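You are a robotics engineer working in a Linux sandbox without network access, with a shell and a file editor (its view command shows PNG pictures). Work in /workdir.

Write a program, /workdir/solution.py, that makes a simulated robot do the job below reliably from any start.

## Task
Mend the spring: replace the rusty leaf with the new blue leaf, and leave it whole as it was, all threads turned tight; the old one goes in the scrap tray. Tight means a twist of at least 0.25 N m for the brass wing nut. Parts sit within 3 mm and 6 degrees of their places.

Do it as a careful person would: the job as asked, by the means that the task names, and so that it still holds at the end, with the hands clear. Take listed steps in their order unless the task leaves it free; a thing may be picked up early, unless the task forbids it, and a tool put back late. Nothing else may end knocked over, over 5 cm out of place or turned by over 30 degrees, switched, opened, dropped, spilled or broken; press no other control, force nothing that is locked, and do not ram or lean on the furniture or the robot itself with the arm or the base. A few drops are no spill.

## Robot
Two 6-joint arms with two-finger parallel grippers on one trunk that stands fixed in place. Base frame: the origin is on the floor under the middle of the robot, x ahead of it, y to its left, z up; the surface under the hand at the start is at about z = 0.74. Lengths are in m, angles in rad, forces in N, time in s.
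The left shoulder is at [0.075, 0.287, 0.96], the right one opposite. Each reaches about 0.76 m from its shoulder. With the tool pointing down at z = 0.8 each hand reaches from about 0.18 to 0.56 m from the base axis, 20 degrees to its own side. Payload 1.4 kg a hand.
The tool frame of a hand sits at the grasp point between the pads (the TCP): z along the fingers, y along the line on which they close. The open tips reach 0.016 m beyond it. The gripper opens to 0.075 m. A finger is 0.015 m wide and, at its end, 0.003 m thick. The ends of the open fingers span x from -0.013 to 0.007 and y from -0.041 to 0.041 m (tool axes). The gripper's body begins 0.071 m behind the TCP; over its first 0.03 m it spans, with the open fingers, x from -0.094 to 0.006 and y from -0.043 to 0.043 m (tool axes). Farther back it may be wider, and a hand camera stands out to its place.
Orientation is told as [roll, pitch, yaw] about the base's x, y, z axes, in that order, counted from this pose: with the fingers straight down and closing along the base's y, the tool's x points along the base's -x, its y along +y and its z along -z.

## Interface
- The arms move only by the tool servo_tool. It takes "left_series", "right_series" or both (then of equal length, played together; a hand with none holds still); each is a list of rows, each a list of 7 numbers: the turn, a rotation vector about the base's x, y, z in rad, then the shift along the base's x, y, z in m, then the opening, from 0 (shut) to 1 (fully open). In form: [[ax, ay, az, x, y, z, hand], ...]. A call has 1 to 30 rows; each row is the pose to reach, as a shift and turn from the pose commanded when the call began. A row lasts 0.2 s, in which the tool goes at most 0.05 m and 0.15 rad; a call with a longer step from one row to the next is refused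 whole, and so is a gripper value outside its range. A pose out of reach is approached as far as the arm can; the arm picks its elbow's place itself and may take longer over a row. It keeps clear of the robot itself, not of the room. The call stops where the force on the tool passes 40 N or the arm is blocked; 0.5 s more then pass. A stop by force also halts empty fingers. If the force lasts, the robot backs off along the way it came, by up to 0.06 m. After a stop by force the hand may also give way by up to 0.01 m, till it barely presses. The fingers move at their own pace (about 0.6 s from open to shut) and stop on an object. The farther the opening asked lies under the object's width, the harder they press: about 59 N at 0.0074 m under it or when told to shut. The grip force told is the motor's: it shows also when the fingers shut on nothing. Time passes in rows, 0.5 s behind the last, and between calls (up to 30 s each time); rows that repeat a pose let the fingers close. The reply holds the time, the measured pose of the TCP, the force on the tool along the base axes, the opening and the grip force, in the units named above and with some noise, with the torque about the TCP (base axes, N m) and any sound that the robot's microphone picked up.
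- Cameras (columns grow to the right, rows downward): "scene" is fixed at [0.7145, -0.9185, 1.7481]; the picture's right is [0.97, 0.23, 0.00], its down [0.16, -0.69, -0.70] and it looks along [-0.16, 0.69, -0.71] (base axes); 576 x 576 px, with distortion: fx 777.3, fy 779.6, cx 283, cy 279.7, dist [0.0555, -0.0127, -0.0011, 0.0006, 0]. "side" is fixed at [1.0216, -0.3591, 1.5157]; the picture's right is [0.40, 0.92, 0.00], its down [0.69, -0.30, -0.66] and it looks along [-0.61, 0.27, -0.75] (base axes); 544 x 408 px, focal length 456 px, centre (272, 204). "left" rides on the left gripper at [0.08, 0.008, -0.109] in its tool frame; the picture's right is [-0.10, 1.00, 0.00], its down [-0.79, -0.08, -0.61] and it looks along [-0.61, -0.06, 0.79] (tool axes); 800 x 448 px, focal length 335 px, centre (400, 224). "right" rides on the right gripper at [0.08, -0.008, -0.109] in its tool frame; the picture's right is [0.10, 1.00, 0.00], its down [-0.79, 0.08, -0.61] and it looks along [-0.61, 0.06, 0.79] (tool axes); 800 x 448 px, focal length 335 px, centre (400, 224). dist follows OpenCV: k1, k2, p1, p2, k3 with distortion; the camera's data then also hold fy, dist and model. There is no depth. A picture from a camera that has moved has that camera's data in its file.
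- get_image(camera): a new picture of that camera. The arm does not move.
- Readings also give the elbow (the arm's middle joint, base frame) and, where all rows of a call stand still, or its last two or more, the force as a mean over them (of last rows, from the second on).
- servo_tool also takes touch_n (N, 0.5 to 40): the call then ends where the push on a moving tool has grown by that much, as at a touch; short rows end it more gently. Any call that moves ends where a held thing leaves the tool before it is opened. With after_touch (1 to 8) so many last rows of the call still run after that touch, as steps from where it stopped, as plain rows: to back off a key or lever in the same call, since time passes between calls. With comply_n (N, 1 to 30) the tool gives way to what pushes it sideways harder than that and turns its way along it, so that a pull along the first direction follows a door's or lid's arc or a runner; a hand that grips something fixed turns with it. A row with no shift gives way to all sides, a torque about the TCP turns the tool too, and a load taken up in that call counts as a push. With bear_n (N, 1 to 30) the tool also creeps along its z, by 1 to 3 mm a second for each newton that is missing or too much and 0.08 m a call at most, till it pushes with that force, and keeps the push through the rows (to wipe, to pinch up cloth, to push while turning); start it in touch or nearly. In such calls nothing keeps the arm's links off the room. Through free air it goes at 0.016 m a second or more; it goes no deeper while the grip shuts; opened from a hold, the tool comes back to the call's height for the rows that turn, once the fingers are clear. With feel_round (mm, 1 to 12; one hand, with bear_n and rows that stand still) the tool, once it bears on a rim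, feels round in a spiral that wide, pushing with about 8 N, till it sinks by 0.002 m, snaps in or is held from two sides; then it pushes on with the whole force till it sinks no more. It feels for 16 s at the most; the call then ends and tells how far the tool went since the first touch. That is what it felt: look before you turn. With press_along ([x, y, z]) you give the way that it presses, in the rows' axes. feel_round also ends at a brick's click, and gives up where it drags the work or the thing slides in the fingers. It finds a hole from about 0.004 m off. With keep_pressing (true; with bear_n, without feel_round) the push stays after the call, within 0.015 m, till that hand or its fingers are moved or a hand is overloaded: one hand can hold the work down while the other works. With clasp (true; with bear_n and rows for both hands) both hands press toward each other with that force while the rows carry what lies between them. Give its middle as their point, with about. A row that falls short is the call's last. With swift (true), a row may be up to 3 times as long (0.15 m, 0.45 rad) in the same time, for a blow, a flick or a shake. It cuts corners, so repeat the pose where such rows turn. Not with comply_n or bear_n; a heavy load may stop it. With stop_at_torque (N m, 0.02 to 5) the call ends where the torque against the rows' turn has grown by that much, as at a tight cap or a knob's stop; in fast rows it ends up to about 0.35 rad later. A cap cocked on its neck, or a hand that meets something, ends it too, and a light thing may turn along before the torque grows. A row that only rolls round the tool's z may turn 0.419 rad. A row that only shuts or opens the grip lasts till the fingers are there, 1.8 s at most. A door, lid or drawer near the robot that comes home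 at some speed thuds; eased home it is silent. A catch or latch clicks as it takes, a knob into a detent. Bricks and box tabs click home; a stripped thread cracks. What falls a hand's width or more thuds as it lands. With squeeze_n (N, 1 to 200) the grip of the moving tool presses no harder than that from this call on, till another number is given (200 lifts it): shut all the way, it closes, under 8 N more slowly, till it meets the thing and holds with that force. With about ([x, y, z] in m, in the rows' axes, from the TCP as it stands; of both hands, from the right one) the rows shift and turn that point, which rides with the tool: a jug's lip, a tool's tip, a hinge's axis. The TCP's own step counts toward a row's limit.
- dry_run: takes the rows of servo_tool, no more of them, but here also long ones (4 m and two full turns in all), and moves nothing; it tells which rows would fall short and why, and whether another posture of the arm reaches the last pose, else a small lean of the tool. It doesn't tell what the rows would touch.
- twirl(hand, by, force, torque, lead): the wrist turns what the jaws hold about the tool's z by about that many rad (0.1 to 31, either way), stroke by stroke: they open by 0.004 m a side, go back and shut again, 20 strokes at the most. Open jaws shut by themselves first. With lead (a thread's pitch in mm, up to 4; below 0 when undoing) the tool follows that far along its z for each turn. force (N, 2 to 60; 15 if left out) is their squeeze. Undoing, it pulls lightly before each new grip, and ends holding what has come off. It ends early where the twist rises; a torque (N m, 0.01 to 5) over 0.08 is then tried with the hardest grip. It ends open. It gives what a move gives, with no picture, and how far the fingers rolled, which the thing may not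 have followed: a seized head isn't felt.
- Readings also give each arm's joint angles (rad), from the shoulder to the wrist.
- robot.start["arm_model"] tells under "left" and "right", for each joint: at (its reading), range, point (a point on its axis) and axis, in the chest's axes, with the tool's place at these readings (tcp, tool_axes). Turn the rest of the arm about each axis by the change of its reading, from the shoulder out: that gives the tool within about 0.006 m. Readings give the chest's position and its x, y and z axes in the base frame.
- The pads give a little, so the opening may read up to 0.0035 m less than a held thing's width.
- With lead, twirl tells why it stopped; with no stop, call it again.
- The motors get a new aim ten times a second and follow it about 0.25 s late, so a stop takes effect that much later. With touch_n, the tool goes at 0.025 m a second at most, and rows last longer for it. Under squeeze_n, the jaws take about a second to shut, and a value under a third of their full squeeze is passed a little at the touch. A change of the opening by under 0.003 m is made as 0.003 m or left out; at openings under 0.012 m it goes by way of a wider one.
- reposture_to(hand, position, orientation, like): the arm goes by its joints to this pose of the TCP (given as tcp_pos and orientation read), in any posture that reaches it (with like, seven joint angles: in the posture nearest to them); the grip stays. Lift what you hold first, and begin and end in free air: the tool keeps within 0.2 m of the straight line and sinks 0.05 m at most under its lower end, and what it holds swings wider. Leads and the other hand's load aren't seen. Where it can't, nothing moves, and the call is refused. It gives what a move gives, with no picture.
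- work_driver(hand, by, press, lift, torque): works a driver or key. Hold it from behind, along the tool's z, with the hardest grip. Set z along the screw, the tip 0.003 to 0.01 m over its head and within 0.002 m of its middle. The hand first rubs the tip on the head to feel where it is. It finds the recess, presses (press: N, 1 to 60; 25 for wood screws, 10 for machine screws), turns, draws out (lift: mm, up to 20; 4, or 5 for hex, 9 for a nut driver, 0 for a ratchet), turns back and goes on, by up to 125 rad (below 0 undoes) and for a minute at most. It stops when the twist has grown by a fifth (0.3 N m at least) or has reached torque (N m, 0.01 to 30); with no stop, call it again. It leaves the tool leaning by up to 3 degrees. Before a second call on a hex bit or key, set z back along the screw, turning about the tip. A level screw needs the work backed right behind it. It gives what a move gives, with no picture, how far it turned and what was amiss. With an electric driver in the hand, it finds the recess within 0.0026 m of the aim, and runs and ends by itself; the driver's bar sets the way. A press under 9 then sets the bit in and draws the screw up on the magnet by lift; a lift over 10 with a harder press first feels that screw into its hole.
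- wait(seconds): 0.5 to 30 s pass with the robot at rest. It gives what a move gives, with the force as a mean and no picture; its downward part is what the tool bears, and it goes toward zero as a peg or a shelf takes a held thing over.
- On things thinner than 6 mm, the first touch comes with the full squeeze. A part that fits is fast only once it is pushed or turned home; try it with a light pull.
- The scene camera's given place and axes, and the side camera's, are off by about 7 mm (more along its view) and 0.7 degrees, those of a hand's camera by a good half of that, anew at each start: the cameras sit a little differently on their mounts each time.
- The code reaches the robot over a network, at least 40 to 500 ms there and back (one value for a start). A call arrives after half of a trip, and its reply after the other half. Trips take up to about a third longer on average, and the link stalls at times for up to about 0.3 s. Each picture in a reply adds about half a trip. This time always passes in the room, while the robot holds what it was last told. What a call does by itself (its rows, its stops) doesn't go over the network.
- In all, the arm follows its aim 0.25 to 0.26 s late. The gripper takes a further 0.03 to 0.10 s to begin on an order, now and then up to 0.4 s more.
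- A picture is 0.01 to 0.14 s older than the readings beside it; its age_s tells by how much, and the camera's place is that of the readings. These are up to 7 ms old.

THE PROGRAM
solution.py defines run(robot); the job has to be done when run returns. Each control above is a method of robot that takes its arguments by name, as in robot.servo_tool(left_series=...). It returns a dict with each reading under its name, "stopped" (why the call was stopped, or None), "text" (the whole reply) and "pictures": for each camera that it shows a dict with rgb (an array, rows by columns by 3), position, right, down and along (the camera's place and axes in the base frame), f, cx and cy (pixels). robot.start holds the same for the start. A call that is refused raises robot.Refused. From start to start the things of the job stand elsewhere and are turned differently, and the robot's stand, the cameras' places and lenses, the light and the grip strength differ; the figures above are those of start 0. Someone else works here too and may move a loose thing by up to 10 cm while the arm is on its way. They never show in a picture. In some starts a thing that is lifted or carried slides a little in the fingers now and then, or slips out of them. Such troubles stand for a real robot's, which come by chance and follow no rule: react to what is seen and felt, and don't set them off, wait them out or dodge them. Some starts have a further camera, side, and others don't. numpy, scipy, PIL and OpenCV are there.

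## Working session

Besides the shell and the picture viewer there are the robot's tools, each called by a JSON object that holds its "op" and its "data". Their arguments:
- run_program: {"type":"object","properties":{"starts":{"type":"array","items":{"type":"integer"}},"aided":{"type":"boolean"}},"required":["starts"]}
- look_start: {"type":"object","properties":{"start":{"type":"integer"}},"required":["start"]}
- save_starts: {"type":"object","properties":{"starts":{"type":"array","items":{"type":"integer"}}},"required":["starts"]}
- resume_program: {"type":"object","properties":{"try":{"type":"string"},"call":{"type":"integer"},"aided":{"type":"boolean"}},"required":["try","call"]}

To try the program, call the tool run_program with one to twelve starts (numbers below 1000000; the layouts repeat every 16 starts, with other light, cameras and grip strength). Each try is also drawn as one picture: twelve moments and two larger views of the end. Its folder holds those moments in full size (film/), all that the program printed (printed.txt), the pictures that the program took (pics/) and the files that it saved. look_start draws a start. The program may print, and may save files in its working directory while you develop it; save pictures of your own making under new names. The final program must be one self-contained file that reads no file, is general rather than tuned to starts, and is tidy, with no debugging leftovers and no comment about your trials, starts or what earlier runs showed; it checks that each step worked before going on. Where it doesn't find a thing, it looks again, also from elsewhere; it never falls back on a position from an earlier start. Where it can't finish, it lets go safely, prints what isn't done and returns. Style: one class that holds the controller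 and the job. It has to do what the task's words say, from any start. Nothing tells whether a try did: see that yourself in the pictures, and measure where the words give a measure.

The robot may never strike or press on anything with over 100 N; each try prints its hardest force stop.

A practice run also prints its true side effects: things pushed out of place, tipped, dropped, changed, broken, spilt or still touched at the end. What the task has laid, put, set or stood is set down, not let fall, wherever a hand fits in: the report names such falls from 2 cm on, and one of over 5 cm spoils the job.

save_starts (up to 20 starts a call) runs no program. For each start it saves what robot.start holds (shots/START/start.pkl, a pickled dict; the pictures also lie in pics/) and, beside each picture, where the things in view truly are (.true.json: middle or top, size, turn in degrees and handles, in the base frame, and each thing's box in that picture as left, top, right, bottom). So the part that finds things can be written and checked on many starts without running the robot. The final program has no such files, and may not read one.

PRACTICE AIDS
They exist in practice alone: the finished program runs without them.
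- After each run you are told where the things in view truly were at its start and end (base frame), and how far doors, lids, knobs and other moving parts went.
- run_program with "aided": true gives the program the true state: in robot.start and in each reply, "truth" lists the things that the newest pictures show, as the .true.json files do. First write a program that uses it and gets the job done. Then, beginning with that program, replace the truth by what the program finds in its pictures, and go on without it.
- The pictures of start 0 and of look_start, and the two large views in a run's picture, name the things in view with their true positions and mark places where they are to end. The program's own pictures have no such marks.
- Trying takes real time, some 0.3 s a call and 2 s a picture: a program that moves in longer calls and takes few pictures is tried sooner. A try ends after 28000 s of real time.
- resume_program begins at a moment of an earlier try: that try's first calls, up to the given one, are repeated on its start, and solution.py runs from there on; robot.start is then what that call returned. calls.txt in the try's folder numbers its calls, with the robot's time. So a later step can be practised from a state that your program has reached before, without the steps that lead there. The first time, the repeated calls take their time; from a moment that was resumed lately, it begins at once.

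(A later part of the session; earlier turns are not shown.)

```bash
cd /workdir; cat src/a_geo.py; cat src/b_vis.py
```

```text
"""Mend a leaf spring: swap its rusty leaf for the blue one.

Lengths are in millimetres. Poses are 4 x 4 matrices in the frame of the spring's stand: x runs
along the spring, y from the pins' heads to their tips, z up from the table. The hand cameras
measure where the hands truly are by fitting a model of the spring to their pictures.
"""
from functools import partial, reduce
from itertools import product
from types import SimpleNamespace

import cv2
import numpy as np
from numpy.linalg import inv, norm
from scipy import ndimage
from scipy.spatial.transform import Rotation

HANDS = ("left", "right")
TABLE_HEIGHT = 740.0
FULL_OPENING = 75.0

# Materials, with the mean and spread of their colours (see material_maps). PLAIN is anything but wood.
WOOD, GREEN, DARK, STEEL, RED, BRASS, RUST, BLUE, PLAIN, FINGER = range(10)
COLOURS = np.array([
    [(0.00, 0.01, -0.06), (0.035, 0.05, 0.22)],
    [(-0.22, 0.09, -0.72), (0.06, 0.05, 0.29)],
    [(-0.02, 0.19, -0.86), (0.045, 0.045, 0.28)],
    [(-0.12, 0.25, -0.20), (0.06, 0.06, 0.33)],
    [(0.87, 0.12, -0.67), (0.17, 0.09, 0.39)],
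    [(0.19, -0.65, -0.85), (0.09, 0.22, 0.50)],
    [(0.37, -0.18, -0.58), (0.07, 0.07, 0.26)],
    [(-0.38, 0.62, -0.47), (0.09, 0.09, 0.28)]], np.float32)

CLIP_X = 108.0
BOLT_TOP = 105.3
LEAF_THICKNESS = 8.0
LEAF_HALF_WIDTH = 17.3
PIN_HOLE_Z = 84.5
PIN_HOME_Y = -41.2
TRAY_FLOOR = 4.0
NUT_HUB = (0.0, 0.0, 2.5)
NUT_PITCH = 1.5
NUT_TIGHT = 0.6
DRAG_LIFT = 7.0
DRAG_PLAY = 10.0
AIMS = np.array([(0, 0), (0, 0), (1, 0), (-1, 0), (0, 1), (0, -1)]) * 1.5
SPIRAL = np.array([(k / 12 * np.cos(k * np.pi / 6), k / 12 * np.sin(k * np.pi / 6)) for k in range(37)])


# ---------------------------------------------------------------- poses

def frame(rotation=np.eye(3), position=(0, 0, 0)):
    pose = np.eye(4)
    pose[:3, :3], pose[:3, 3] = rotation, position
    return pose


def rotation(vector):
    return cv2.Rodrigues(np.array(vector, float))[0]


def rotation_vector(matrix):
    return Rotation.from_matrix(matrix).as_rotvec()


def shift(x=0.0, y=0.0, z=0.0):
    return frame(position=(x, y, z))


def turn(axis, degrees):
    return frame(rotation(np.eye(3)["xyz".index(axis)] * np.radians(degrees)))


def carry(pose, points):
    return points @ pose[:3, :3].T + pose[:3, 3]


def nudge(pose, step):
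    """The pose shifted by step[:3] and turned about its own origin by step[3:]."""
    return frame(rotation(step[3:]) @ pose[:3, :3], pose[:3, 3] + step[:3])


def gap(start, goal):
    """The step that nudges start into goal."""
    return np.r_[goal[:3, 3] - start[:3, 3], rotation_vector(goal[:3, :3] @ start[:3, :3].T)]


def near(pose, other, millimetres, degrees):
    step = gap(pose, other)
    return norm(step[:3]) < millimetres and norm(step[3:]) < np.radians(degrees)


def heading(pose):
    return np.degrees(np.arctan2(pose[1, 0], pose[0, 0]))


def level(x, y, z, yaw):
    """Level poses, one for each element of the arguments."""
    x, y, z, yaw = (np.ravel(each) for each in np.broadcast_arrays(x, y, z, np.radians(yaw)))
    poses = np.tile(np.eye(4), (len(x), 1, 1))
    poses[:, :3, :3], poses[:, :3, 3] = Rotation.from_rotvec(np.outer(yaw, (0, 0, 1))).as_matrix(), np.c_[x, y, z]
    return poses


def spread(millimetres, degrees):
    """Covariance of a step, from the standard deviations of its shift and its turn."""
    return np.diag(np.r_[np.ones(3) * millimetres, np.ones(3) * np.radians(degrees)] ** 2)


def grip(position, yaw, lean):
    """A tool pose. At yaw 0 the jaws close along y and a lean points the fingers toward +x."""
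    return shift(*position) @ turn("z", yaw) @ turn("y", 180 - lean)


def pinch(point, yaw, lean, tilt=0.0):
    """The grip that has the lowest corner of the fingertips level with the point, and their middle over it."""
    tips = grip((0, 0, 4.1 * abs(np.sin(np.radians(lean)))), 0, lean) @ shift(-2.4, 0, -15.6)
    return shift(*point) @ turn("z", yaw) @ turn("x", tilt) @ tips


# ---------------------------------------------------------------- shapes

def prism(outline, low, high, axis=2):
    return np.array([np.insert(np.array(outline, float), axis, end, 1) for end in (low, high)])


def box(x0, x1, y0, y1, z0, z1):
    return prism([(x0, y0), (x1, y0), (x1, y1), (x0, y1)], z0, z1)


def rod(radius, low, high, axis=2, sides=12):
    angles = (np.arange(sides) + 0.5) * 2 * np.pi / sides
    return prism(radius * np.c_[np.cos(angles), np.sin(angles)], low, high, axis)


def solid(pieces):
    """Corners, face planes and edges of a body made of convex (material, two rings) pieces."""
    corners, normals, offsets, materials, first, edges = [], [], [], [], [], []
    for material, rings in pieces:
        count, corner, face = rings.shape[1], len(corners), len(normals)
        middle = rings.mean((0, 1))
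        sides = [rings[[0, 0, 1, 1], [i, (i + 1) % count, (i + 1) % count, i]] for i in range(count)]
        for polygon in [*rings, *sides]:
            spokes = polygon - polygon.mean(0)
            normal = np.cross(spokes, np.roll(spokes, -1, 0)).sum(0)
            normal *= np.sign(normal @ (polygon.mean(0) - middle)) / norm(normal)
            normals.append(normal)
            offsets.append(normal @ polygon.mean(0))
            materials.append(material)
        for i in range(count):
            j = (i + 1) % count
            edges += [(corner + i, corner + j, face, face + 2 + i),
                      (corner + count + i, corner + count + j, face + 1, face + 2 + i),
                      (corner + j, corner + count + j, face + 2 + i, face + 2 + j)]
        first.append(face)
        corners += list(rings.reshape(-1, 3))
    points = [np.linspace(corners[i], corners[j], int(norm(corners[j] - corners[i]) / 12) + 2) for i, j, _, _ in edges]
    return SimpleNamespace(
        hulls=[rings.reshape(-1, 3) for _, rings in pieces], points=np.unique(np.vstack(points).round(), axis=0),
        corners=np.array(corners), normals=np.array(normals), offsets=np.array(offsets),
        materials=np.array(materials), first=np.array(first), edges=np.array(edges),
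        piece=np.searchsorted(first, np.arange(len(normals)), "right") - 1)


def leaf_pieces(half_length, material, top=0.0, tip_width=11.1):
    """An arched leaf, with the middle of its upper face at the height top."""
    stations = np.r_[np.linspace(23.5, half_length - 14, int(half_length / 32) + 1), half_length]
    rings = []
    for x in np.r_[-stations[::-1], stations]:
        width = tip_width if abs(x) == half_length else LEAF_HALF_WIDTH
        run = abs(x) - 23.5
        z = top - run ** 2 / 1070 + 2.65 * (run / 200) ** 3
        rings.append([(x, -width, z), (x, width, z),
                      (x, width, z - LEAF_THICKNESS), (x, -width, z - LEAF_THICKNESS)])
    return [(material, np.array(rings[i:i + 2])) for i in range(len(rings) - 1)]


def leaf_solid(half_length, material):
    """A loose leaf: its flat middle is cut into wedges round the bolt hole."""
    pieces, hole = leaf_pieces(half_length, material), rod(5.7, 0, 1)[0, :, :2]
    rim = np.clip(8 * hole, (-23.5, -LEAF_HALF_WIDTH), (23.5, LEAF_HALF_WIDTH))
    del pieces[len(pieces) // 2]
    return solid(pieces + [(material, prism([hole[i - 1], rim[i - 1], rim[i], hole[i]], -LEAF_THICKNESS, 0))
                           for i in range(len(hole))])


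def stand_solid():
    """The base plate with the bolt, the clips and the two leaves that stay on it."""
    pieces = [(GREEN, box(-255, 255, -40, 40, 0, 4)), (GREEN, box(-21.8, 21.8, -14.2, 14.2, 4, 60)),
              (STEEL, rod(4.1, 68, BOLT_TOP))]
    for x in (1, -1):
        pieces.append((STEEL, rod(5.6, -25.9, 25.9, 1) + [222.6 * x, 0, 20.5]))
        for y in (1, -1):
            flare = [(18.3, 88.8), (21.1, 88.8), (23.6, 97), (20.8, 97)]
            pieces += [(material, rings * [x, y, 1]) for material, rings in (
                (STEEL, rod(6.5, 4, 11.2, sides=6) + [170, 29.2, 0]),
                (GREEN, box(210, 235.2, 20.1, 25.7, 4, 31.5)),
                (STEEL, box(CLIP_X - 11, CLIP_X + 11, 18.3, 21.1, 48.6, 88.8)),
                (STEEL, prism(flare, CLIP_X - 11, CLIP_X + 11, 0)))]
    return solid(pieces + leaf_pieces(224.4, DARK, 68, LEAF_HALF_WIDTH) + leaf_pieces(165, DARK, 76))


def pin_solid():
    """A pin along y, with the outer end of its head at the origin."""
    point = np.array([rod(2.7, 66, 70, 1)[0], rod(1.5, 66, 70, 1)[1]])
    return solid([(RED, box(-6.8, 6.8, 0, 20, -6.8, 6.8)), (STEEL, rod(2.7, 20, 66, 1)), (STEEL, point)])


def nut_solid():
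    wing = prism([(11.3, 4.3), (23.9, 9.6), (23.9, 23.5), (21.4, 24.8), (15, 24.8), (8.7, 12.8)], -2.3, 2.3, 1)
    return solid([(BRASS, rod(10.4, 0, 12.4, sides=20)), (BRASS, wing), (BRASS, wing * [-1, 1, 1])])


def tray_solid():
    walls = [box(152, 155, -50, 50, 0, 25), box(-155, 155, 47, 50, 0, 25)]
    return solid([(STEEL, box(-152, 152, -47, 47, 0, 4))] + [(PLAIN, wall * [k, k, 1]) for wall in walls for k in (1, -1)])


def trunk_solid():
    """The slab that carries the arms, and the arms' feet, in the base frame."""
    return solid([(PLAIN, box(-80, 163, -428, 428, 798, 860))]
                 + [(PLAIN, rod(48, 860, 1000, sides=8) + [60, y, 0]) for y in (300, -300)])


def hand_points(hand, opening):
    """Points on the outside of a whole hand, with its camera and wrist, in the tool frame."""
    finger = np.array([box(-1.7, 6.5, 0, 3.5, 15.6, 0)[0], box(-75, 6.5, 0, 27, -62, 0)[0]]) + [0, opening / 2, 0]
    camera = box(70, 102, -6, 22, -135, -100) * [1, 1 if hand == "left" else -1, 1]
    return solid([(FINGER, rings) for rings in (
        finger, finger * [1, -1, 1], camera, box(0, 70, -5, 5, -128, -118), box(-76, -12, -32, 32, -230, -101),
        box(-94, 6, -43, 43, -101, -70), box(-94, 6, -14, 14, -71, -70))]).points


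def gripper_solid(hand, opening):
    """The fingers and their rail in the tool frame."""
    mirror = 1 if hand == "left" else -1
    levels = (15.6, 2, -6.5, -35, -50.6, -61.7)
    backs = (-1.7, -12.9, -21.5, -46.5, -64.1, -74.9)
    insides = (0, -0.4, 0.2, 1.8, 3.4, 4.2)
    pieces = [box(-80, -1.8, -38.1, 38.1, -100, -70.2),
              (box(-60, 5.2, -35.3, 24.7, -70.1, -63.2) + [0, opening / 2, 0]) * [1, mirror, 1]]
    for side, ridge, bevel, outsides in ((-1, 0.4, 0.5, (3.5, 6.1, 6.7, 18.1, 25, 26.6)),
                                         (1, -0.8, 3.0, (3.2, 5.8, 8.6, 20.4, 26.7, 26.9))):
        rings = [[(6.5, inside, z), (6.5, outside - (0.5 if z > 0 else bevel), z),
                  (6.0 if z > 0 else ridge, outside, z), (back, inside + 0.2, z), (back, inside, z)]
                 for z, back, inside, outside in zip(levels, backs, insides, outsides)]
        rings = (np.array(rings) + [0, opening / 2, 0]) * [1, side * mirror, 1]
        pieces += [rings[i:i + 2] for i in range(len(rings) - 1)]
    return solid([(FINGER, rings) for rings in pieces])


# ---------------------------------------------------------------- pictures

def material_maps(rgb):
    """For each material, how likely each pixel shows it; colours count from that of the table."""
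    logs = np.log(cv2.GaussianBlur(rgb.astype(np.float32), (0, 0), 0.8) + 8)
    colour = np.dstack([logs[..., 0] - logs[..., 1], logs[..., 2] - logs[..., 1], logs.mean(2)])
    few = colour[::4, ::4].reshape(-1, 3)
    wood = few[((few > (0.02, -0.36, 4.5)) & (few < (0.26, -0.13, 6))).all(1)]
    colour -= np.median(wood, 0) if len(wood) > 300 else np.float32([0.12, -0.24, 4.85])
    odds = np.array([(1 + (((colour - mean) / sigma) ** 2).sum(2) / 6) ** -4.5 / sigma.prod()
                     for mean, sigma in COLOURS])
    odds /= odds.sum(0) + 0.5
    return np.vstack([odds, 1 - odds[:1]])


def read_picture(picture):
    """A picture free of distortion, with its lens and the camera's pose in the base frame."""
    rgb, focal = picture["rgb"], np.array([picture["f"], picture.get("fy", picture["f"])])
    centre = np.array([picture["cx"], picture["cy"]]) - 0.5
    if "dist" in picture:
        matrix = np.array([[focal[0], 0, centre[0]], [0, focal[1], centre[1]], [0, 0, 1]])
        rgb = cv2.undistort(np.ascontiguousarray(rgb), matrix, np.array(picture["dist"], float))
    axes = Rotation.from_matrix(np.array([picture[key] for key in ("right", "down", "along")]).T)
    return SimpleNamespace(
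        rgb=rgb, focal=focal, centre=centre, size=np.array(rgb.shape[1::-1]), maps=material_maps(rgb),
        shade=np.sqrt(rgb.astype(np.float32) + 4) * 16,
        told=frame(axes.as_matrix(), np.array(picture["position"]) * 1000))


def project(view, points):
    return points[..., :2] / np.maximum(points[..., 2:], 1) * view.focal + view.centre


def rays_through(view, pixels):
    return np.c_[(pixels - view.centre) / view.focal, np.ones(len(pixels))]


def pick(image, pixels, outside=0.0):
    return cv2.remap(image, pixels.astype(np.float32), None, cv2.INTER_LINEAR, borderValue=outside)


def cast(bodies, rays):
    """What each ray from the camera meets first among the bodies {name: (solid, pose)}."""
    hit = SimpleNamespace(depth=np.full(len(rays), np.inf), body=np.full(len(rays), "", object),
                          material=np.full(len(rays), WOOD), normal=np.zeros((len(rays), 3)))
    for name, (shape, pose) in bodies.items():
        corners = carry(pose, shape.corners)
        flat = corners[:, :2] / np.maximum(corners[:, 2:], 1e-3)
        near = np.flatnonzero(((rays[:, :2] >= flat.min(0)) & (rays[:, :2] <= flat.max(0))).all(1))
        if not len(near):
            continue
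        normals = shape.normals @ pose[:3, :3].T
        slopes = (rays[near] @ normals.T).astype(np.float32)
        slopes[np.abs(slopes) < 1e-9] = 1e-9
        depths = (shape.offsets + normals @ pose[:3, 3]).astype(np.float32) / slopes
        entries = np.where(slopes < 0, depths, -1e9)
        enter = np.maximum.reduceat(entries, shape.first, 1)
        leave = np.minimum.reduceat(np.where(slopes > 0, depths, 1e9), shape.first, 1)
        enter = np.where((enter < leave) & (enter > 0), enter, np.inf)
        closer = enter.min(1) < hit.depth[near]
        near, enter, entries = near[closer], enter[closer], entries[closer]
        face = np.where(shape.piece == enter.argmin(1)[:, None], entries, -2e9).argmax(1)
        hit.depth[near], hit.body[near] = enter.min(1), name
        hit.material[near], hit.normal[near] = shape.materials[face], normals[face]
    return hit


def outline(view, bodies, names, spacing=4.0):
    """Points on the edges of the named bodies that show in the picture, and the way across them."""
    starts, ends = [], []
    for shape, pose in (bodies[name] for name in names):
        front = shape.normals @ inv(pose)[:3, 3] > shape.offsets
        i, j, left, right = shape.edges.T
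        sharp = (shape.normals[left] * shape.normals[right]).sum(1) < 0.75
        corners = carry(pose, shape.corners)
        shown = (front[left] != front[right]) | (front[left] & sharp)
        shown &= (corners[i, 2] > 5) & (corners[j, 2] > 5)
        starts.append(corners[i[shown]])
        ends.append(corners[j[shown]])
    starts, ends = np.vstack(starts), np.vstack(ends)
    along = project(view, ends) - project(view, starts)
    counts = np.minimum(np.round(norm(along, axis=1) / spacing), 300).astype(int)
    edge = np.repeat(np.arange(len(counts)), counts)
    share = (np.arange(len(edge)) - np.repeat(np.cumsum(counts) - counts, counts) + 0.5) / counts[edge]
    points = starts[edge] + (ends - starts)[edge] * share[:, None]
    pixels = project(view, points)
    across = along[edge] @ [[0, 1], [-1, 0]] / norm(along[edge], axis=1)[:, None]
    keep = ((pixels > 5) & (pixels < view.size - 6)).all(1)
    keep[keep] = cast(bodies, rays_through(view, pixels[keep])).depth > points[keep, 2] - 0.7
    points, pixels, across = points[keep], pixels[keep], across[keep]
    a, b, far_a, far_b = (cast(bodies, rays_through(view, pixels + step * across)) for step in (-1.3, 1.3, -3.5, 3.5))
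    crease = (a.material != WOOD) & ((a.normal * b.normal).sum(1) < 0.75)
    crease &= (far_a.material == a.material) & (far_b.material == a.material)
    keep = np.where(a.material == b.material, crease, True)
    if "gripper" in names:
        keep &= a.material != b.material
    else:
        keep &= ~np.any([(side.material == FINGER) & (side.depth < points[:, 2] + 3) for side in (far_a, far_b)], 0)
    across[b.depth < a.depth] *= -1
    return points[keep], across[keep]


def find_edges(view, pixels, across, reach):
    """How far across each point the picture's nearest clear edge lies, and how strong it is."""
    steps = np.arange(-reach - 1, reach + 1.01, 0.5)
    line = pixels[:, None] + steps[:, None] * across[:, None]
    along = (across @ [[0, 1], [-1, 0]])[:, None]
    shades = sum(pick(view.shade, np.clip(line + side * along, 0, view.size - 1)) for side in (-1, 0, 1)) / 3
    slope, steps = norm(shades[:, 4:] - shades[:, :-4], axis=2), steps[2:-2]
    peaks = (slope[:, 1:-1] >= slope[:, :-2]) & (slope[:, 1:-1] > slope[:, 2:])
    merit = peaks * np.sqrt(slope[:, 1:-1]) * np.exp(-0.5 * (steps[1:-1] / (0.7 * reach)) ** 2)
    best, rows = merit.argmax(1) + 1, np.arange(len(pixels))
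    before, peak, after = (slope[rows, best + k] for k in (-1, 0, 1))
    offsets = steps[best] + 0.25 * (before - after) / np.minimum(before - 2 * peak + after, -1e-6)
    found = merit.max(1) > 0
    return offsets * found, peak * found


def probes(view, bodies, names):
    """Points beside the named bodies' edges, by (material, whether it should show there)."""
    points, across = outline(view, bodies, names, 3.0)
    pixels = project(view, points)
    own = cast(bodies, rays_through(view, pixels - 1.3 * across)).material
    rays = rays_through(view, np.vstack([pixels + step * across for step in (-6, -2.5, 2.5, 6)]))
    hit, depth = cast(bodies, rays), np.tile(points[:, 2], 4)
    inside = np.isin(hit.body, names)
    material = np.where(inside, hit.material, np.tile(own, 4))
    usable = (inside | ((hit.depth > depth) & (hit.material != material))) & ~np.isin(material, (WOOD, FINGER))
    points = rays * np.where(inside, hit.depth, depth)[:, None]
    groups = {}
    for key in sorted(set(zip(material[usable], inside[usable]))):
        members = points[usable & (material == key[0]) & (inside == key[1])]
        groups[key] = members[np.linspace(0, len(members) - 1, min(len(members), 50)).astype(int)]
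    return groups


def cover(view, bodies):
    """The pixels behind which the bodies lie."""
    mask = np.zeros(view.size[::-1], np.uint8)
    for shape, pose in bodies:
        for corners in shape.hulls:
            corners = carry(pose, corners)
            points = np.linspace(corners[:, None], corners, 2 if corners[:, 2].min() > 20 else 30).reshape(-1, 3)
            if (points[:, 2] > 20).any():
                cv2.fillConvexPoly(mask, cv2.convexHull(project(view, points[points[:, 2] > 20]).astype(np.int32)), 1)
    return cv2.dilate(mask, np.ones((5, 5))) > 0


def search(view, groups, anchor, covariance, hidden):
    """The step of the anchor frame that best lays the probes on their materials, and their score."""
    random = np.random.default_rng(0)
    local = {key: carry(inv(anchor), points).astype(np.float32) for key, points in groups.items()}
    total = sum(map(len, local.values()))

    def places(steps, points):
        axes = (anchor[:3, :3] @ Rotation.from_rotvec(steps[:, 3:]).as_matrix()).astype(np.float32)
        return project(view, points @ axes.transpose(0, 2, 1) + carry(anchor, steps[:, :3])[:, None].astype(np.float32))

    mean, cloud = np.zeros(6), covariance
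    scatter = places(random.multivariate_normal(mean, cloud, 50), np.vstack(list(local.values()))).std(0).mean()
    maps = {material: np.where(hidden, 0.3, view.maps[material]).astype(np.float32) for material, _ in local}
    for blur in (blur for blur in (9, 6, 4, 3, 2, 1.5, 1, 0.7) if blur <= max(1, scatter)):
        steps = random.multivariate_normal(mean, cloud, 3000 if cloud is covariance else 800)
        blurred = {material: cv2.GaussianBlur(image, (0, 0), blur) for material, image in maps.items()}
        scores = 0
        for (material, inside), points in local.items():
            shown = pick(blurred[material], places(steps, points), 0.3)
            scores = scores + (shown if inside else 1 - shown).sum(1) / total
        best = np.argsort(0.001 * ((steps @ inv(covariance)) * steps).sum(1) - scores)[:40]
        mean, cloud = steps[best[:15]].mean(0), 1.3 * np.cov(steps[best].T) + 1e-4 * covariance
    return mean, scores[best[0]]


def fit(view, bodies, names, anchor, covariance, riders=()):
    """Fit the named bodies to the picture by moving the anchor frame, which the riders follow too.

    All poses are in the camera's frame; the covariance is that of a step in the anchor's own axes.
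    """
    result = SimpleNamespace(step=np.zeros(6), score=0.0, agreement=0.0, points=np.zeros((0, 3)))

    def moved():
        motion = anchor @ nudge(np.eye(4), result.step) @ inv(anchor)
        return {name: (shape, motion @ pose if name in (*names, *riders) else pose)
                for name, (shape, pose) in bodies.items()}

    if len(outline(view, bodies, names)[0]) < 15:
        return result
    hidden = cover(view, [bodies[name] for name in bodies if name == "gripper" and name not in names])
    groups = probes(view, bodies, names)
    for (_, inside), points in groups.items():
        if inside:
            for pixel in project(view, points).astype(int):
                cv2.circle(hidden.view(np.uint8), tuple(map(int, pixel)), 6, 0, -1)
    if groups:
        result.step, result.score = search(view, groups, anchor, covariance, hidden)
    for reach in (4, 3, 2, 2):
        points, across = outline(view, moved(), names, 4.0 if "stand" in names else 2.5)
        if len(points) < 15:
            result.agreement = 0.0
            return result
        offsets, strengths = find_edges(view, project(view, points), across, reach)
        pull = view.focal[0] / points[:, 2:] * np.c_[across, -(across * points[:, :2]).sum(1) / points[:, 2]]
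        arms = points - carry(anchor, result.step[:3])
        slopes = np.c_[pull @ anchor[:3, :3], np.cross(arms, pull) @ anchor[:3, :3]]
        misfit = offsets
        for _ in range(4):
            weights = np.clip(strengths / 25, 0, 1) ** 2 / (1 + (misfit / (0.25 * reach)) ** 2)
            weights *= 4 * min(1.0, 100 / max(weights.sum(), 1))
            # Blur moves all edges a little inward or outward, which must not be taken for distance.
            shares = weights / (weights.sum() + 5)
            centred = slopes - shares @ slopes
            result.information = centred.T @ (slopes * weights[:, None])
            change = np.linalg.solve(result.information + inv(covariance),
                                     centred.T @ (weights * offsets) - inv(covariance) @ result.step)
            misfit = offsets - shares @ offsets - centred @ change
        result.step = gap(np.eye(4), nudge(nudge(np.eye(4), result.step), change))
        result.points, result.bias = points, shares @ (offsets - slopes @ change)
        result.agreement = np.mean((np.abs(misfit) < 0.8) & (strengths > 10))
    return result


def plan_view(view, image, middle, half_size, cell, height, outside=0.0):
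    """The image as it lies on a level plane, on a square grid of cells round the middle."""
    steps = np.arange(-half_size, half_size + cell / 2, cell)
    x, y = np.meshgrid(middle[0] + steps, middle[1] + steps)
    points = carry(inv(view.pose), np.dstack([x, y, x * 0 + height]))
    steep = view.pose[2, 3] - height > 0.35 * norm(points, axis=2)
    return np.where(steep & (points[..., 2] > 1), pick(image, project(view, points), outside), np.float32(outside))


def spot(view, bodies, middle, radius, hidden, explained):
    """Where on the table the bodies match the picture best: their level pose and its score."""
    size = max(norm(carry(pose, shape.corners)[:, :2], axis=1).max() for shape, pose in bodies.values())
    cell = np.clip(size / 40, 1.5, 4.0)
    count, margin = int(size / cell) + 5, int(radius / cell)
    steps = np.arange(-count, count + 1) * cell
    x, y = np.meshgrid(steps, steps)
    above = shift(z=5000) @ turn("x", 180)
    hit = cast({name: (shape, inv(above) @ pose) for name, (shape, pose) in bodies.items()},
               np.c_[x.ravel() / 5000, -y.ravel() / 5000, np.ones(x.size)])
    layers = []
    for material in set(hit.material) - {WOOD, PLAIN}:
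        inside = (hit.material == material).reshape(x.shape).astype(np.uint8)
        if inside.sum() * cell ** 2 < 150:
            continue
        ring = cv2.dilate(inside, np.ones((7, 7))) - inside
        image = np.where(hidden, 0.1, view.maps[material] * ~explained - 0.4 * view.maps[WOOD]).astype(np.float32)
        height = 5000 - np.median(hit.depth[hit.material == material])
        layers.append((np.float32(inside / inside.sum() - 0.6 * ring / ring.sum()),
                       plan_view(view, image, middle, (count + margin) * cell, cell, height, 0.1)))
    distance = np.hypot(*np.meshgrid(*[np.arange(-margin, margin + 1) / margin] * 2))
    best = (-1.0, None)
    for yaw in range(0, 360, 4):
        spin = cv2.getRotationMatrix2D((count, count), -yaw, 1)
        scores = sum(cv2.matchTemplate(plane, cv2.warpAffine(pattern, spin, x.shape), cv2.TM_CCORR)
                     for pattern, plane in layers) / len(layers) - 0.05 * distance
        row, column = np.unravel_index(scores.argmax(), scores.shape)
        if scores[row, column] > best[0]:
            place = shift(middle[0] + (column - margin) * cell, middle[1] + (row - margin) * cell)
            best = (scores[row, column], place @ turn("z", yaw))
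    return best[1], best[0]
```

```bash
cd /workdir; cat src/c_kin.py
```

```text
# ---------------------------------------------------------------- arms

JOINT_FRICTION = np.array([3.3, 11, 6, 5.5, 6, 5]) * 1e-3   # rad by which a joint trails its command
JOINT_STIFFNESS = np.array([80, 80, 80, 20, 10, 10]) * 1e3   # N mm per rad


def reading_pose(reply, hand):
    axes = Rotation.from_euler("xyz", reply[hand + "_orientation"]).as_matrix() @ np.diag([-1, 1, -1])
    return frame(axes, np.array(reply[hand + "_tcp_pos"]) * 1000)


def read_arm(start, hand):
    """An arm's joints in the base frame, and what the controller keeps about it."""
    model = {key: np.array(value) for key, value in start["arm_model"][hand].items()}
    real = norm(model["axis"], axis=1) > 0.5
    chest = frame(Rotation.from_matrix(np.array(start["chest axes"]).T).as_matrix(),
                  np.array(start["chest position"]) * 1000)
    axes = model["axis"][real] @ chest[:3, :3].T
    return SimpleNamespace(
        real=real, zero=model["at"][real], limits=model["range"][real].T,
        points=carry(chest, model["point"][real] * 1000), axes=axes / norm(axes, axis=1)[:, None],
        tool=chest @ frame(Rotation.from_matrix(model["tool_axes"].T).as_matrix(), model["tcp"] * 1000),
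        joints=model["at"][real], command=model["at"][real], lead=np.zeros(6), sag=np.zeros(6),
        aim=model["at"][real], travel=0.0, load=0.0, opening=FULL_OPENING, let_go=FULL_OPENING, held=None, grasped=None, parked=False)


def forward(arm, joints):
    """The tool's pose as the motors tell it, and its Jacobian."""
    pose, points, axes = np.eye(4), [], []
    for point, axis, angle in zip(arm.points, arm.axes, joints - arm.zero):
        points.append(carry(pose, point))
        axes.append(pose[:3, :3] @ axis)
        swing = rotation(axis * angle)
        pose = pose @ frame(swing, point - swing @ point)
    pose, points, axes = pose @ arm.tool, np.array(points), np.array(axes)
    return pose, np.vstack([np.cross(axes, pose[:3, 3] - points).T, axes.T])


def inverse(arm, goal, joints):
    """The joint angles that come nearest to the goal, and by how much they miss it."""
    weights = np.array([1, 1, 1, 300, 300, 300])
    for _ in range(40):
        pose, jacobian = forward(arm, joints)
        error, jacobian = weights * gap(pose, goal), weights[:, None] * jacobian
        step = np.linalg.solve(jacobian.T @ jacobian + 40 * np.eye(6), jacobian.T @ error)
        moved = np.clip(joints + step * 0.3 / max(0.3, np.abs(step).max()), *arm.limits)
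        if np.abs(moved - joints).max() < 2e-5:
            break
        joints = moved
    return joints, norm(error)


def friction_lead(lead, change):
    """By how much the commands must lead the joints after this change; a reversal first takes up the slack."""
    sense, way = np.sign(change), np.abs(change)
    lead = lead + sense * np.maximum(0.8 * JOINT_FRICTION - sense * lead, 0) * (1 - np.exp(-way / 0.0015))
    return lead + (sense * JOINT_FRICTION - lead) * (1 - np.exp(-way / 0.03))


def strain(arm, poses):
    """How near each tool pose in the base frame is to the arm's limits; infinite beyond them."""
    wrist = poses[:, :3, :3] @ (-44, 0, -166) + poses[:, :3, 3] - (*arm.points[0, :2], arm.points[1, 2])
    outward = wrist * (1, 1, 0) / norm(wrist[:, :2], axis=1)[:, None]
    sideways = np.cross((0, 0, 1), outward)
    hinge = np.cross(sideways, poses[:, :3, 2])
    hinge /= norm(hinge, axis=1)[:, None]
    pointing = np.cross(hinge, sideways)
    span = wrist - 74 * pointing - 20 * outward
    length = norm(span, axis=1)
    forearm = np.arcsin(span[:, 2] / length) - np.arccos(np.clip((length - 6200 / length) / 504, -1, 1))
    bend = np.degrees(forearm - np.arctan2(pointing[:, 2], (pointing * outward).sum(1)))
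    roll = np.degrees(np.arccos(np.clip((hinge * poses[:, :3, 0]).sum(1), -1, 1)))
    cost = (np.maximum(length - 400, 0) / 60) ** 2 + (np.maximum(roll - 90, 0) / 15) ** 2
    return np.where((length < 503) & (length > 170) & (roll < 111) & (bend < 98), cost, np.inf)


def error_basis(pose, jacobian):
    """How a step of the stand, of each joint and of the tool on its wrist moves the tool."""
    stand = np.eye(6)
    stand[:3, 3:] = np.cross(np.eye(3), pose[:3, 3]).T
    return np.hstack([stand, jacobian, np.kron(np.eye(2), pose[:3, :3])])


def error_variances(node, others):
    """How much of each term of error_basis a posture shares with the others."""
    same_arm = np.array([other.hand == node.hand for other in others])[:, None]
    same_load = np.array([other.load == node.load for other in others])[:, None]
    apart = norm(np.array([other.joints for other in others]) - node.joints, axis=1)[:, None]
    since = np.abs(np.array([other.travel for other in others]) - node.travel)[:, None]
    near, recent = np.exp(-0.5 * (apart / 0.8) ** 2), np.exp(-since / 1.0)
    joints = np.radians([1.5, 1, 1, 2, 2, 2]) ** 2 + np.radians([0.2, 0.3, 0.3, 0.5, 0.5, 0.5]) ** 2 * near
    joints = joints + np.radians([0.02, 0.15, 0.15, 0.2, 0.1, 0.1]) ** 2 * same_load
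    tool = np.diag(spread(2.5, 0.7)) + np.diag(spread(1.5, 0.3)) * near + np.diag(spread(0.4, 0.15)) * recent
    stand = np.tile(np.diag(spread((25, 25, 8), (0.5, 0.5, 3))), (len(others), 1))
    return np.hstack([stand, joints * same_arm, tool * same_arm])


# ---------------------------------------------------------------- room

CELL = 4.0
AXES = (*[np.arange(-520, 521, CELL, np.float32)] * 2, np.arange(0, 300, CELL, np.float32))
AMPLE = 24.0
TRUNK = trunk_solid()


def stamp(field, shape, pose):
    """Enter a body in a field, which holds each cell's distance from the nearest thing."""
    normals = shape.normals @ pose[:3, :3].T
    planes = np.c_[normals, shape.offsets + normals @ pose[:3, 3]].astype(np.float32)
    for piece, corners in enumerate(shape.hulls):
        corners = carry(pose, corners)
        spans = tuple(slice(*np.searchsorted(axis, (along.min() - AMPLE, along.max() + AMPLE)))
                      for axis, along in zip(AXES, corners.T))
        x, y, z = np.ix_(*(axis[span] for axis, span in zip(AXES, spans)))
        distance = reduce(np.maximum, (a * x + b * y + (c * z - d) for a, b, c, d in planes[shape.piece == piece]))
        field[spans] = np.minimum(field[spans], distance)


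def overhead(field):
    """The field for things that come down or go up: each cell counts what lies above it too."""
    return np.minimum.accumulate(field[..., ::-1], 2)[..., ::-1].copy()


def clearance(field, poses, points):
    """For each pose, the least value that the field has at the points carried by it."""
    least = [np.zeros(0)]
    for first in range(0, len(poses), 2000):
        some = poses[first:first + 2000]
        places = some[:, :3, :3] @ points.T + some[:, :3, 3:] - [[axis[0]] for axis in AXES]
        least.append(ndimage.map_coordinates(field, places.transpose(1, 0, 2) / CELL, order=1, mode="nearest").min(1))
    return np.concatenate(least)


def crowding(room, least, enough):
    return np.where(room > least, 6 * (np.maximum(enough - room, 0) / (enough - least)) ** 2, np.inf)


def flood(start, costs):
    """The cheapest sum of costs from the start to each cell of a grid, by steps between neighbours."""
    while True:
        sums = np.minimum(start, ndimage.minimum_filter(start, 3, mode="nearest") + costs)
        if (sums == start).all():
            return sums
        start = sums


def trace_back(sums, cell):
    """The cells on the cheapest way from the start of a flood to this cell."""
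    way, padded = [np.array(cell)], np.pad(sums, 1, constant_values=np.inf)
    while sums[tuple(way[0])] > 0:
        around = padded[tuple(slice(i, i + 3) for i in way[0])]
        way.insert(0, way[0] + np.unravel_index(around.argmin(), around.shape) - 1)
    return np.array(way)
```

```bash
cd /workdir; sed -n 1,290p src/d_ctl.py
```

```text
def require(condition, trouble):
    if not condition:
        raise RuntimeError(trouble)


class SpringMender:
    """Steers the arms by what the cameras see, and does the job with them."""

    def __init__(self, robot):
        self.robot = robot
        self.arms = {hand: read_arm(robot.start, hand) for hand in HANDS}
        self.base = np.eye(4)
        self.sightings = []
        self.votes = np.zeros((2, len(AXES[0]), len(AXES[1])))
        self.take_readings(robot.start)
        leaf = dict(width=35.0, opening=53.0, way_out=shift(z=35), freedom=(0, 0, 0, 0, 0, 1),
                    play=[spread((0.7, 0.7, 1), (0.7, 0.7, 3)), spread((1, 1, 10), (3, 3, 8))],
                    handles=list(product([(x, 0) for x in (0, -35, 35, -65, 65, -100, 100)], (0, 180))),
                    grips=[(lean / 25, pinch((0, 0, -5.7), yaw, lean))
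                           for yaw in (0, 180) for lean in (0, 10, 18, 25, 31, 36, 40)])
        pin = dict(width=13.0, opening=31.0, way_out=shift(y=-65), freedom=(0, 1, 0, 0, 0, 0), rest_height=7.0,
                   play=[spread((0.5, 2, 0.4), (0.7, 3, 1)), spread((1, 25, 1), 3)],
                   handles=[((0, 9), 90), ((0, 9), -90)],
                   grips=[(abs(lean - 30) / 10, pinch((0, 6, -4.5), 90, lean)) for lean in (25, 30, 35, 40)])
        nut = dict(width=20.0, opening=62.0, way_out=shift(z=30), freedom=(0, 0, 1, 0, 0, 1),
                   play=[spread((0.3, 0.3, 1.5), (0.5, 0.5, 10)), spread((0.5, 0.5, 4), (1, 1, 50))],
                   handles=[((0, 0), yaw) for yaw in (-20, 0, 20, 160, 180, 200)])
        self.parts = {
            "stand": self.part(stand_solid(), np.eye(4)),
            "rusty leaf": self.part(leaf_solid(130, RUST), shift(z=84), weight=5.6, rest_height=17.4, **leaf),
            "short leaf": self.part(leaf_solid(85, DARK), shift(z=92), weight=3.7, rest_height=11.2, **leaf),
            "blue leaf": self.part(leaf_solid(130, BLUE), shift(z=84), False, weight=5.6, rest_height=17.4, **leaf),
            "nut": self.part(nut_solid(), shift(z=92), **nut),
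            "left pin": self.part(pin_solid(), shift(-CLIP_X, PIN_HOME_Y, 82.5) @ turn("x", 1.8), **pin),
            "right pin": self.part(pin_solid(), shift(CLIP_X, PIN_HOME_Y, 82.5) @ turn("x", 1.8), **pin),
            "tray": self.part(tray_solid(), None, False)}

    @staticmethod
    def part(shape, home, fitted=True, weight=0.0, rest_height=0.0, **handling):
        """A thing of the job. Its pose counts from the tool while it is held, and is None while unknown.

        While it is fitted on the spring, freedom tells which steps it can make from its home, play how far
        from there to look for it, and way_out how it comes off. It is carried by one of its grips, which
        come with a cost, and dragged by one of its handles.
        """
        return SimpleNamespace(shape=shape, home=home, fitted=fitted, pose=home if fitted else None, spot=None,
                               weight=weight, rest_height=rest_height, fitters=HANDS, **handling)

    # ------------------------------------------------------------ where the hands are

    def take_readings(self, reply):
        self.reply = reply
        for hand, arm in self.arms.items():
            arm.width = reply[hand + "_grip_width"] * 1000
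            self.set_joints(hand, reading_pose(reply, hand), np.array(reply[hand + "_joint angles"])[arm.real])

    def set_joints(self, hand, reading, near):
        arm = self.arms[hand]
        joints = inverse(arm, reading, near)[0]
        arm.travel += norm(joints - arm.joints)
        arm.joints = joints

    def node(self, hand, joints):
        """A posture of an arm, with the tool's pose as the motors tell it."""
        arm = self.arms[hand]
        pose, jacobian = forward(arm, joints)
        pose = self.base @ pose
        return SimpleNamespace(hand=hand, joints=joints, load=arm.load, pose=pose,
                               travel=arm.travel + norm(joints - arm.joints),
                               basis=error_basis(pose, np.kron(np.eye(2), self.base[:3, :3]) @ jacobian))

    def shared_error(self, node, others):
        bases = np.array([other.basis for other in others])
        return np.einsum("af,nf,nbf->anb", node.basis, error_variances(node, others), bases).reshape(6, -1)

    def learn(self, node, true_pose, covariance):
        """Add a sighting to the Gaussian process that tells how far the motors' readings are off."""
        node.error, node.noise = gap(node.pose, true_pose), covariance + spread(0.1, 0.03)
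        self.sightings = self.sightings[:10] + self.sightings[10:][-110:] + [node]
        gram = np.vstack([self.shared_error(each, self.sightings) for each in self.sightings])
        for i, each in enumerate(self.sightings):
            gram[6 * i:6 * i + 6, 6 * i:6 * i + 6] += each.noise
        self.precision = inv(gram)
        weights = self.precision @ np.concatenate([each.error for each in self.sightings])
        self.terms = np.array([w @ each.basis for w, each in zip(weights.reshape(-1, 6), self.sightings)])

    def error_terms(self, node):
        if not self.sightings:
            return np.zeros(node.basis.shape[1])
        return (error_variances(node, self.sightings) * self.terms).sum(0)

    def doubt(self, node):
        covariance = self.shared_error(node, [node])
        if self.sightings:
            shared = self.shared_error(node, self.sightings)
            covariance = covariance - shared @ self.precision @ shared.T
        return (covariance + covariance.T) / 2

    def robot_frame(self):
        """Where the robot's base stands, by all sightings so far."""
        return nudge(np.eye(4), self.error_terms(self.node("left", self.arms["left"].joints))[:6]) @ self.base

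    def tool(self, hand, joints=None):
        """The true pose of the tool, now or at other joint angles."""
        node = self.node(hand, self.arms[hand].joints if joints is None else joints)
        return nudge(node.pose, node.basis @ self.error_terms(node))

    def joints_for(self, hand, goal, joints):
        """The joint angles, near the given ones, that truly bring the tool to the goal."""
        for _ in range(4):
            before, node = joints, self.node(hand, joints)
            reading = inv(self.base) @ nudge(goal, -node.basis @ self.error_terms(node))
            joints = inverse(self.arms[hand], reading, joints)[0]
            if np.abs(joints - before).max() < 0.004:
                break
        return joints

    # ------------------------------------------------------------ moving

    def play(self, hand, commands, **options):
        """Send the arm through these joint angles. Tells why it stopped, if it did."""
        arm = self.arms[hand]
        for first in range(0, len(commands), 30):
            start = forward(arm, arm.command)[0]
            steps = [gap(start, forward(arm, joints)[0]) for joints in commands[first:first + 30]]
            rows = [[*step[3:].tolist(), *(step[:3] / 1000).tolist(), arm.opening / FULL_OPENING] for step in steps]
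            self.take_readings(self.robot.servo_tool(**{hand + "_series": rows}, **options))
            if self.reply["stopped"]:
                arm.command, arm.lead = arm.joints, -arm.sag
                return self.reply["stopped"]
            if "out of reach" in self.reply["text"]:
                arm.command = arm.joints + commands[-1] - arm.aim
                return f"the {hand} hand fell short"
            arm.command = commands[first + len(rows) - 1]
        return None

    def drive(self, hand, *goals, stride=30.0, push=(0, 0, 0), **options):
        """Go through the goals in straight lines, leading each joint by its friction, its sag and the force on it."""
        arm = self.arms[hand]
        arm.parked, force = False, np.add(push, (0, 0, arm.load)) @ self.base[:3, :3]
        pose, joints, commands = self.tool(hand), arm.joints, [arm.command]
        for goal in goals:
            way = gap(pose, goal)
            count = max(int(max(norm(way[:3]) / stride, norm(way[3:]) / 0.13)) + 1, 3 // len(goals))
            for share in np.arange(1, count + 1) / count:
                arm.aim = self.joints_for(hand, nudge(pose, way * share), joints)
                arm.lead, joints = friction_lead(arm.lead, arm.aim - joints), arm.aim
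                command = arm.aim + arm.lead + arm.sag + force @ forward(arm, joints)[1][:3] / JOINT_STIFFNESS
                step = gap(forward(arm, commands[-1])[0], forward(arm, command)[0])
                pieces = int(max(norm(step[:3]) / 44, norm(step[3:]) / 0.14)) + 1
                commands += list(np.linspace(commands[-1], command, pieces + 1)[1:])
            pose = goal
        return self.play(hand, commands[1:] + commands[-1:], **options)

    def press(self, hand, *goals, stride=4.0, push=(0, 0, 0)):
        """Drive toward a pose that something may keep the hand from, and push on that with a force."""
        stop = self.drive(hand, *goals, stride=stride, push=push)
        require(not stop, stop)

    def take_up(self, hand):
        """Add to the joints' lead what they fell short by in the last move."""
        arm = self.arms[hand]
        short = np.clip(arm.aim - arm.joints, -0.03, 0.03)
        arm.sag, arm.lead = arm.sag + 0.2 * short, arm.lead + 0.7 * short

    def move(self, hand, *goals, tolerance=12.0, stride=30.0):
        """Drive through free air, then correct the last pose. Tells whether it came within the tolerance."""
        arm = self.arms[hand]
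        sag, misses = arm.sag, []
        while len(misses) < 3 or (len(misses) < 10 and min(misses[-3:]) < 4):
            self.press(hand, *(goals[-1:] if misses else goals), stride=stride)
            self.take_up(hand)
            off = gap(self.tool(hand), goals[-1])
            if norm(off[:3] / tolerance) < 1 and norm(off[3:]) < 0.015 + 0.004 * np.max(tolerance):
                return True
            misses.append(norm(off[:3]))
        arm.sag, arm.lead = sag, arm.lead + arm.sag - sag
        require(misses[-1] < 15, f"something is in the {hand} hand's way")
        return False

    def set_opening(self, hand, opening):
        arm = self.arms[hand]
        arm.opening = float(opening)
        self.play(hand, [arm.command])

    def travel(self, hand, goal, tolerance=12.0):
        """Move to the goal in an arc that passes over all that stands between."""
        arm, start = self.arms[hand], self.tool(hand)
        way = gap(start, goal)
        count = int(max(norm(way[:2]) / 22, norm(way[3:]) / 0.11)) + 2
        route = np.array([self.tool(hand, joints) for joints in
                          np.linspace(arm.joints, self.joints_for(hand, goal, arm.zero), count)])
        route[:, 2, 3] = np.linspace(start[2, 3], goal[2, 3], count)
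        points, field = hand_points(hand, max(arm.opening, arm.width)), overhead(self.obstacles(arm.held))
        if arm.held:
            points = np.vstack([points, carry(self.parts[arm.held].pose, self.parts[arm.held].shape.points)])
        for _ in range(30):
            route[(clearance(field, route, points) < 18) & (route[:, 2, 3] < 180), 2, 3] += 6
        route[:, 2, 3] = np.maximum(route[:, 2, 3], np.minimum(ndimage.maximum_filter1d(route[:, 2, 3], 5), 185))
        robot = self.robot_frame()
        for _ in range(12):
            beyond = np.isinf(strain(arm, inv(robot) @ route))
            inward = carry(robot, arm.points[0])[:2] - route[beyond, :2, 3]
            route[beyond, :2, 3] += 3 * inward / norm(inward, axis=1)[:, None]
        return self.move(hand, *route, goal, tolerance=tolerance)

    def park(self, *hands):
        for hand in hands:
            if not self.arms[hand].parked:
                self.travel(hand, self.robot_frame() @ grip((275, 365 if hand == "left" else -365, 1000), 0, 3), 25.0)
                self.arms[hand].parked = True

    # ------------------------------------------------------------ seeing

    def place_of(self, name):
        for hand, arm in self.arms.items():
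            if arm.held == name:
                return self.tool(hand) @ self.parts[name].pose
        return self.parts[name].pose

    def bodies(self, view):
        """All that is known to stand before the camera, in its frame."""
        bodies = {name: (part.shape, inv(view.pose) @ self.place_of(name))
                  for name, part in self.parts.items() if part.pose is not None}
        bodies["trunk"] = (TRUNK, inv(view.pose) @ self.robot_frame())
        if view.camera in HANDS:
            arm = self.arms[view.camera]
            bodies["gripper"] = (gripper_solid(view.camera, arm.width), inv(arm.mount))
        return bodies

    def picture(self, camera):
        return self.robot.get_image(camera=camera)["pictures"][camera]

    def calibrate_mount(self, hand, picture):
        """Find how the camera sits on its hand from the outline of the open fingers."""
        arm, view = self.arms[hand], read_picture(picture)
        arm.told_mount = inv(forward(arm, arm.joints)[0]) @ view.told
        shape = gripper_solid(hand, arm.width)
        view.size = view.size - (0, 18)
        points, across = outline(view, {"gripper": (shape, inv(arm.told_mount))}, ["gripper"], 3.0)
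        bright = np.maximum(np.clip((view.shade.mean(2) - 135) / 25, 0, 1), 1 - view.maps[DARK] * 3).clip(0, 1)
        best = np.zeros(3)
        for span, blur in ((12, 5), (3, 2), (1, 1)):
            grid = np.stack(np.meshgrid(*[np.linspace(-span, span, 13)] * 3), -1).reshape(-1, 3)
            offsets = best + grid * (0.8, 0.8, 1.5)
            image, pixels = cv2.GaussianBlur(bright, (0, 0), blur), project(view, points + offsets[:, None])
            contrast = pick(image, pixels + 1.5 * blur * across) - pick(image, pixels - 1.5 * blur * across)
            best = offsets[contrast.mean(1).argmax()]
        anchor = shift(*best)
        result = fit(view, {"gripper": (shape, anchor @ inv(arm.told_mount))}, ["gripper"], anchor, spread(3, 0.45))
        arm.mount = arm.told_mount @ inv(anchor @ nudge(np.eye(4), result.step))
        return result.agreement > 0.4

    def find_stand(self, pictures):
        """Set the frame of the stand from the picture that shows the whole spring best."""
        whole = {name: (part.shape, part.pose) for name, part in self.parts.items() if part.fitted}
        found = []
        for camera, picture in pictures.items():
            view = read_picture(picture)
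            view.pose, nothing = shift(z=-TABLE_HEIGHT) @ view.told, np.zeros(view.size[::-1], bool)
            place, score = spot(view, whole, (450, 0), 450, nothing, nothing)
            found.append((score * (0.75 if camera in HANDS else 1), place))
        score, place = max(found, key=lambda each: each[0])
        self.base, self.sightings = inv(shift(z=TABLE_HEIGHT) @ place), []
        return score > 0.17

    def look(self, camera, picture=None):
        """Take a picture, and measure the camera's pose by the spring wherever that shows in it."""
        view = read_picture(picture or self.picture(camera))
        view.camera = camera
        if camera in HANDS:
            arm = self.arms[camera]
            self.set_joints(camera, view.told @ inv(arm.told_mount), arm.joints)
            node, pivot = self.node(camera, arm.joints), self.tool(camera)
            view.pose, covariance = pivot @ arm.mount, 2 * self.doubt(node) + spread(1.5, 0.5)
        else:
            pivot, covariance = np.eye(4), spread((20, 20, 12), (0.8, 0.8, 2.5))
            view.pose = self.robot_frame() @ view.told
        bodies, anchor = self.bodies(view), shift(*pivot[:3, 3])
        world = [name for name in bodies if name not in ("gripper", *(arm.held for arm in self.arms.values()))]
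        result = fit(view, bodies, [name for name in world if name in self.parts and self.parts[name].fitted],
                     inv(view.pose) @ anchor, covariance, world)
        view.sure = result.agreement > 0.45 and len(result.points) > 200
        if view.sure:
            correction = anchor @ inv(nudge(np.eye(4), result.step)) @ inv(anchor)
            view.pose = correction @ view.pose
            if camera in HANDS:
                self.learn(node, correction @ pivot, inv(result.information + inv(covariance)))
```

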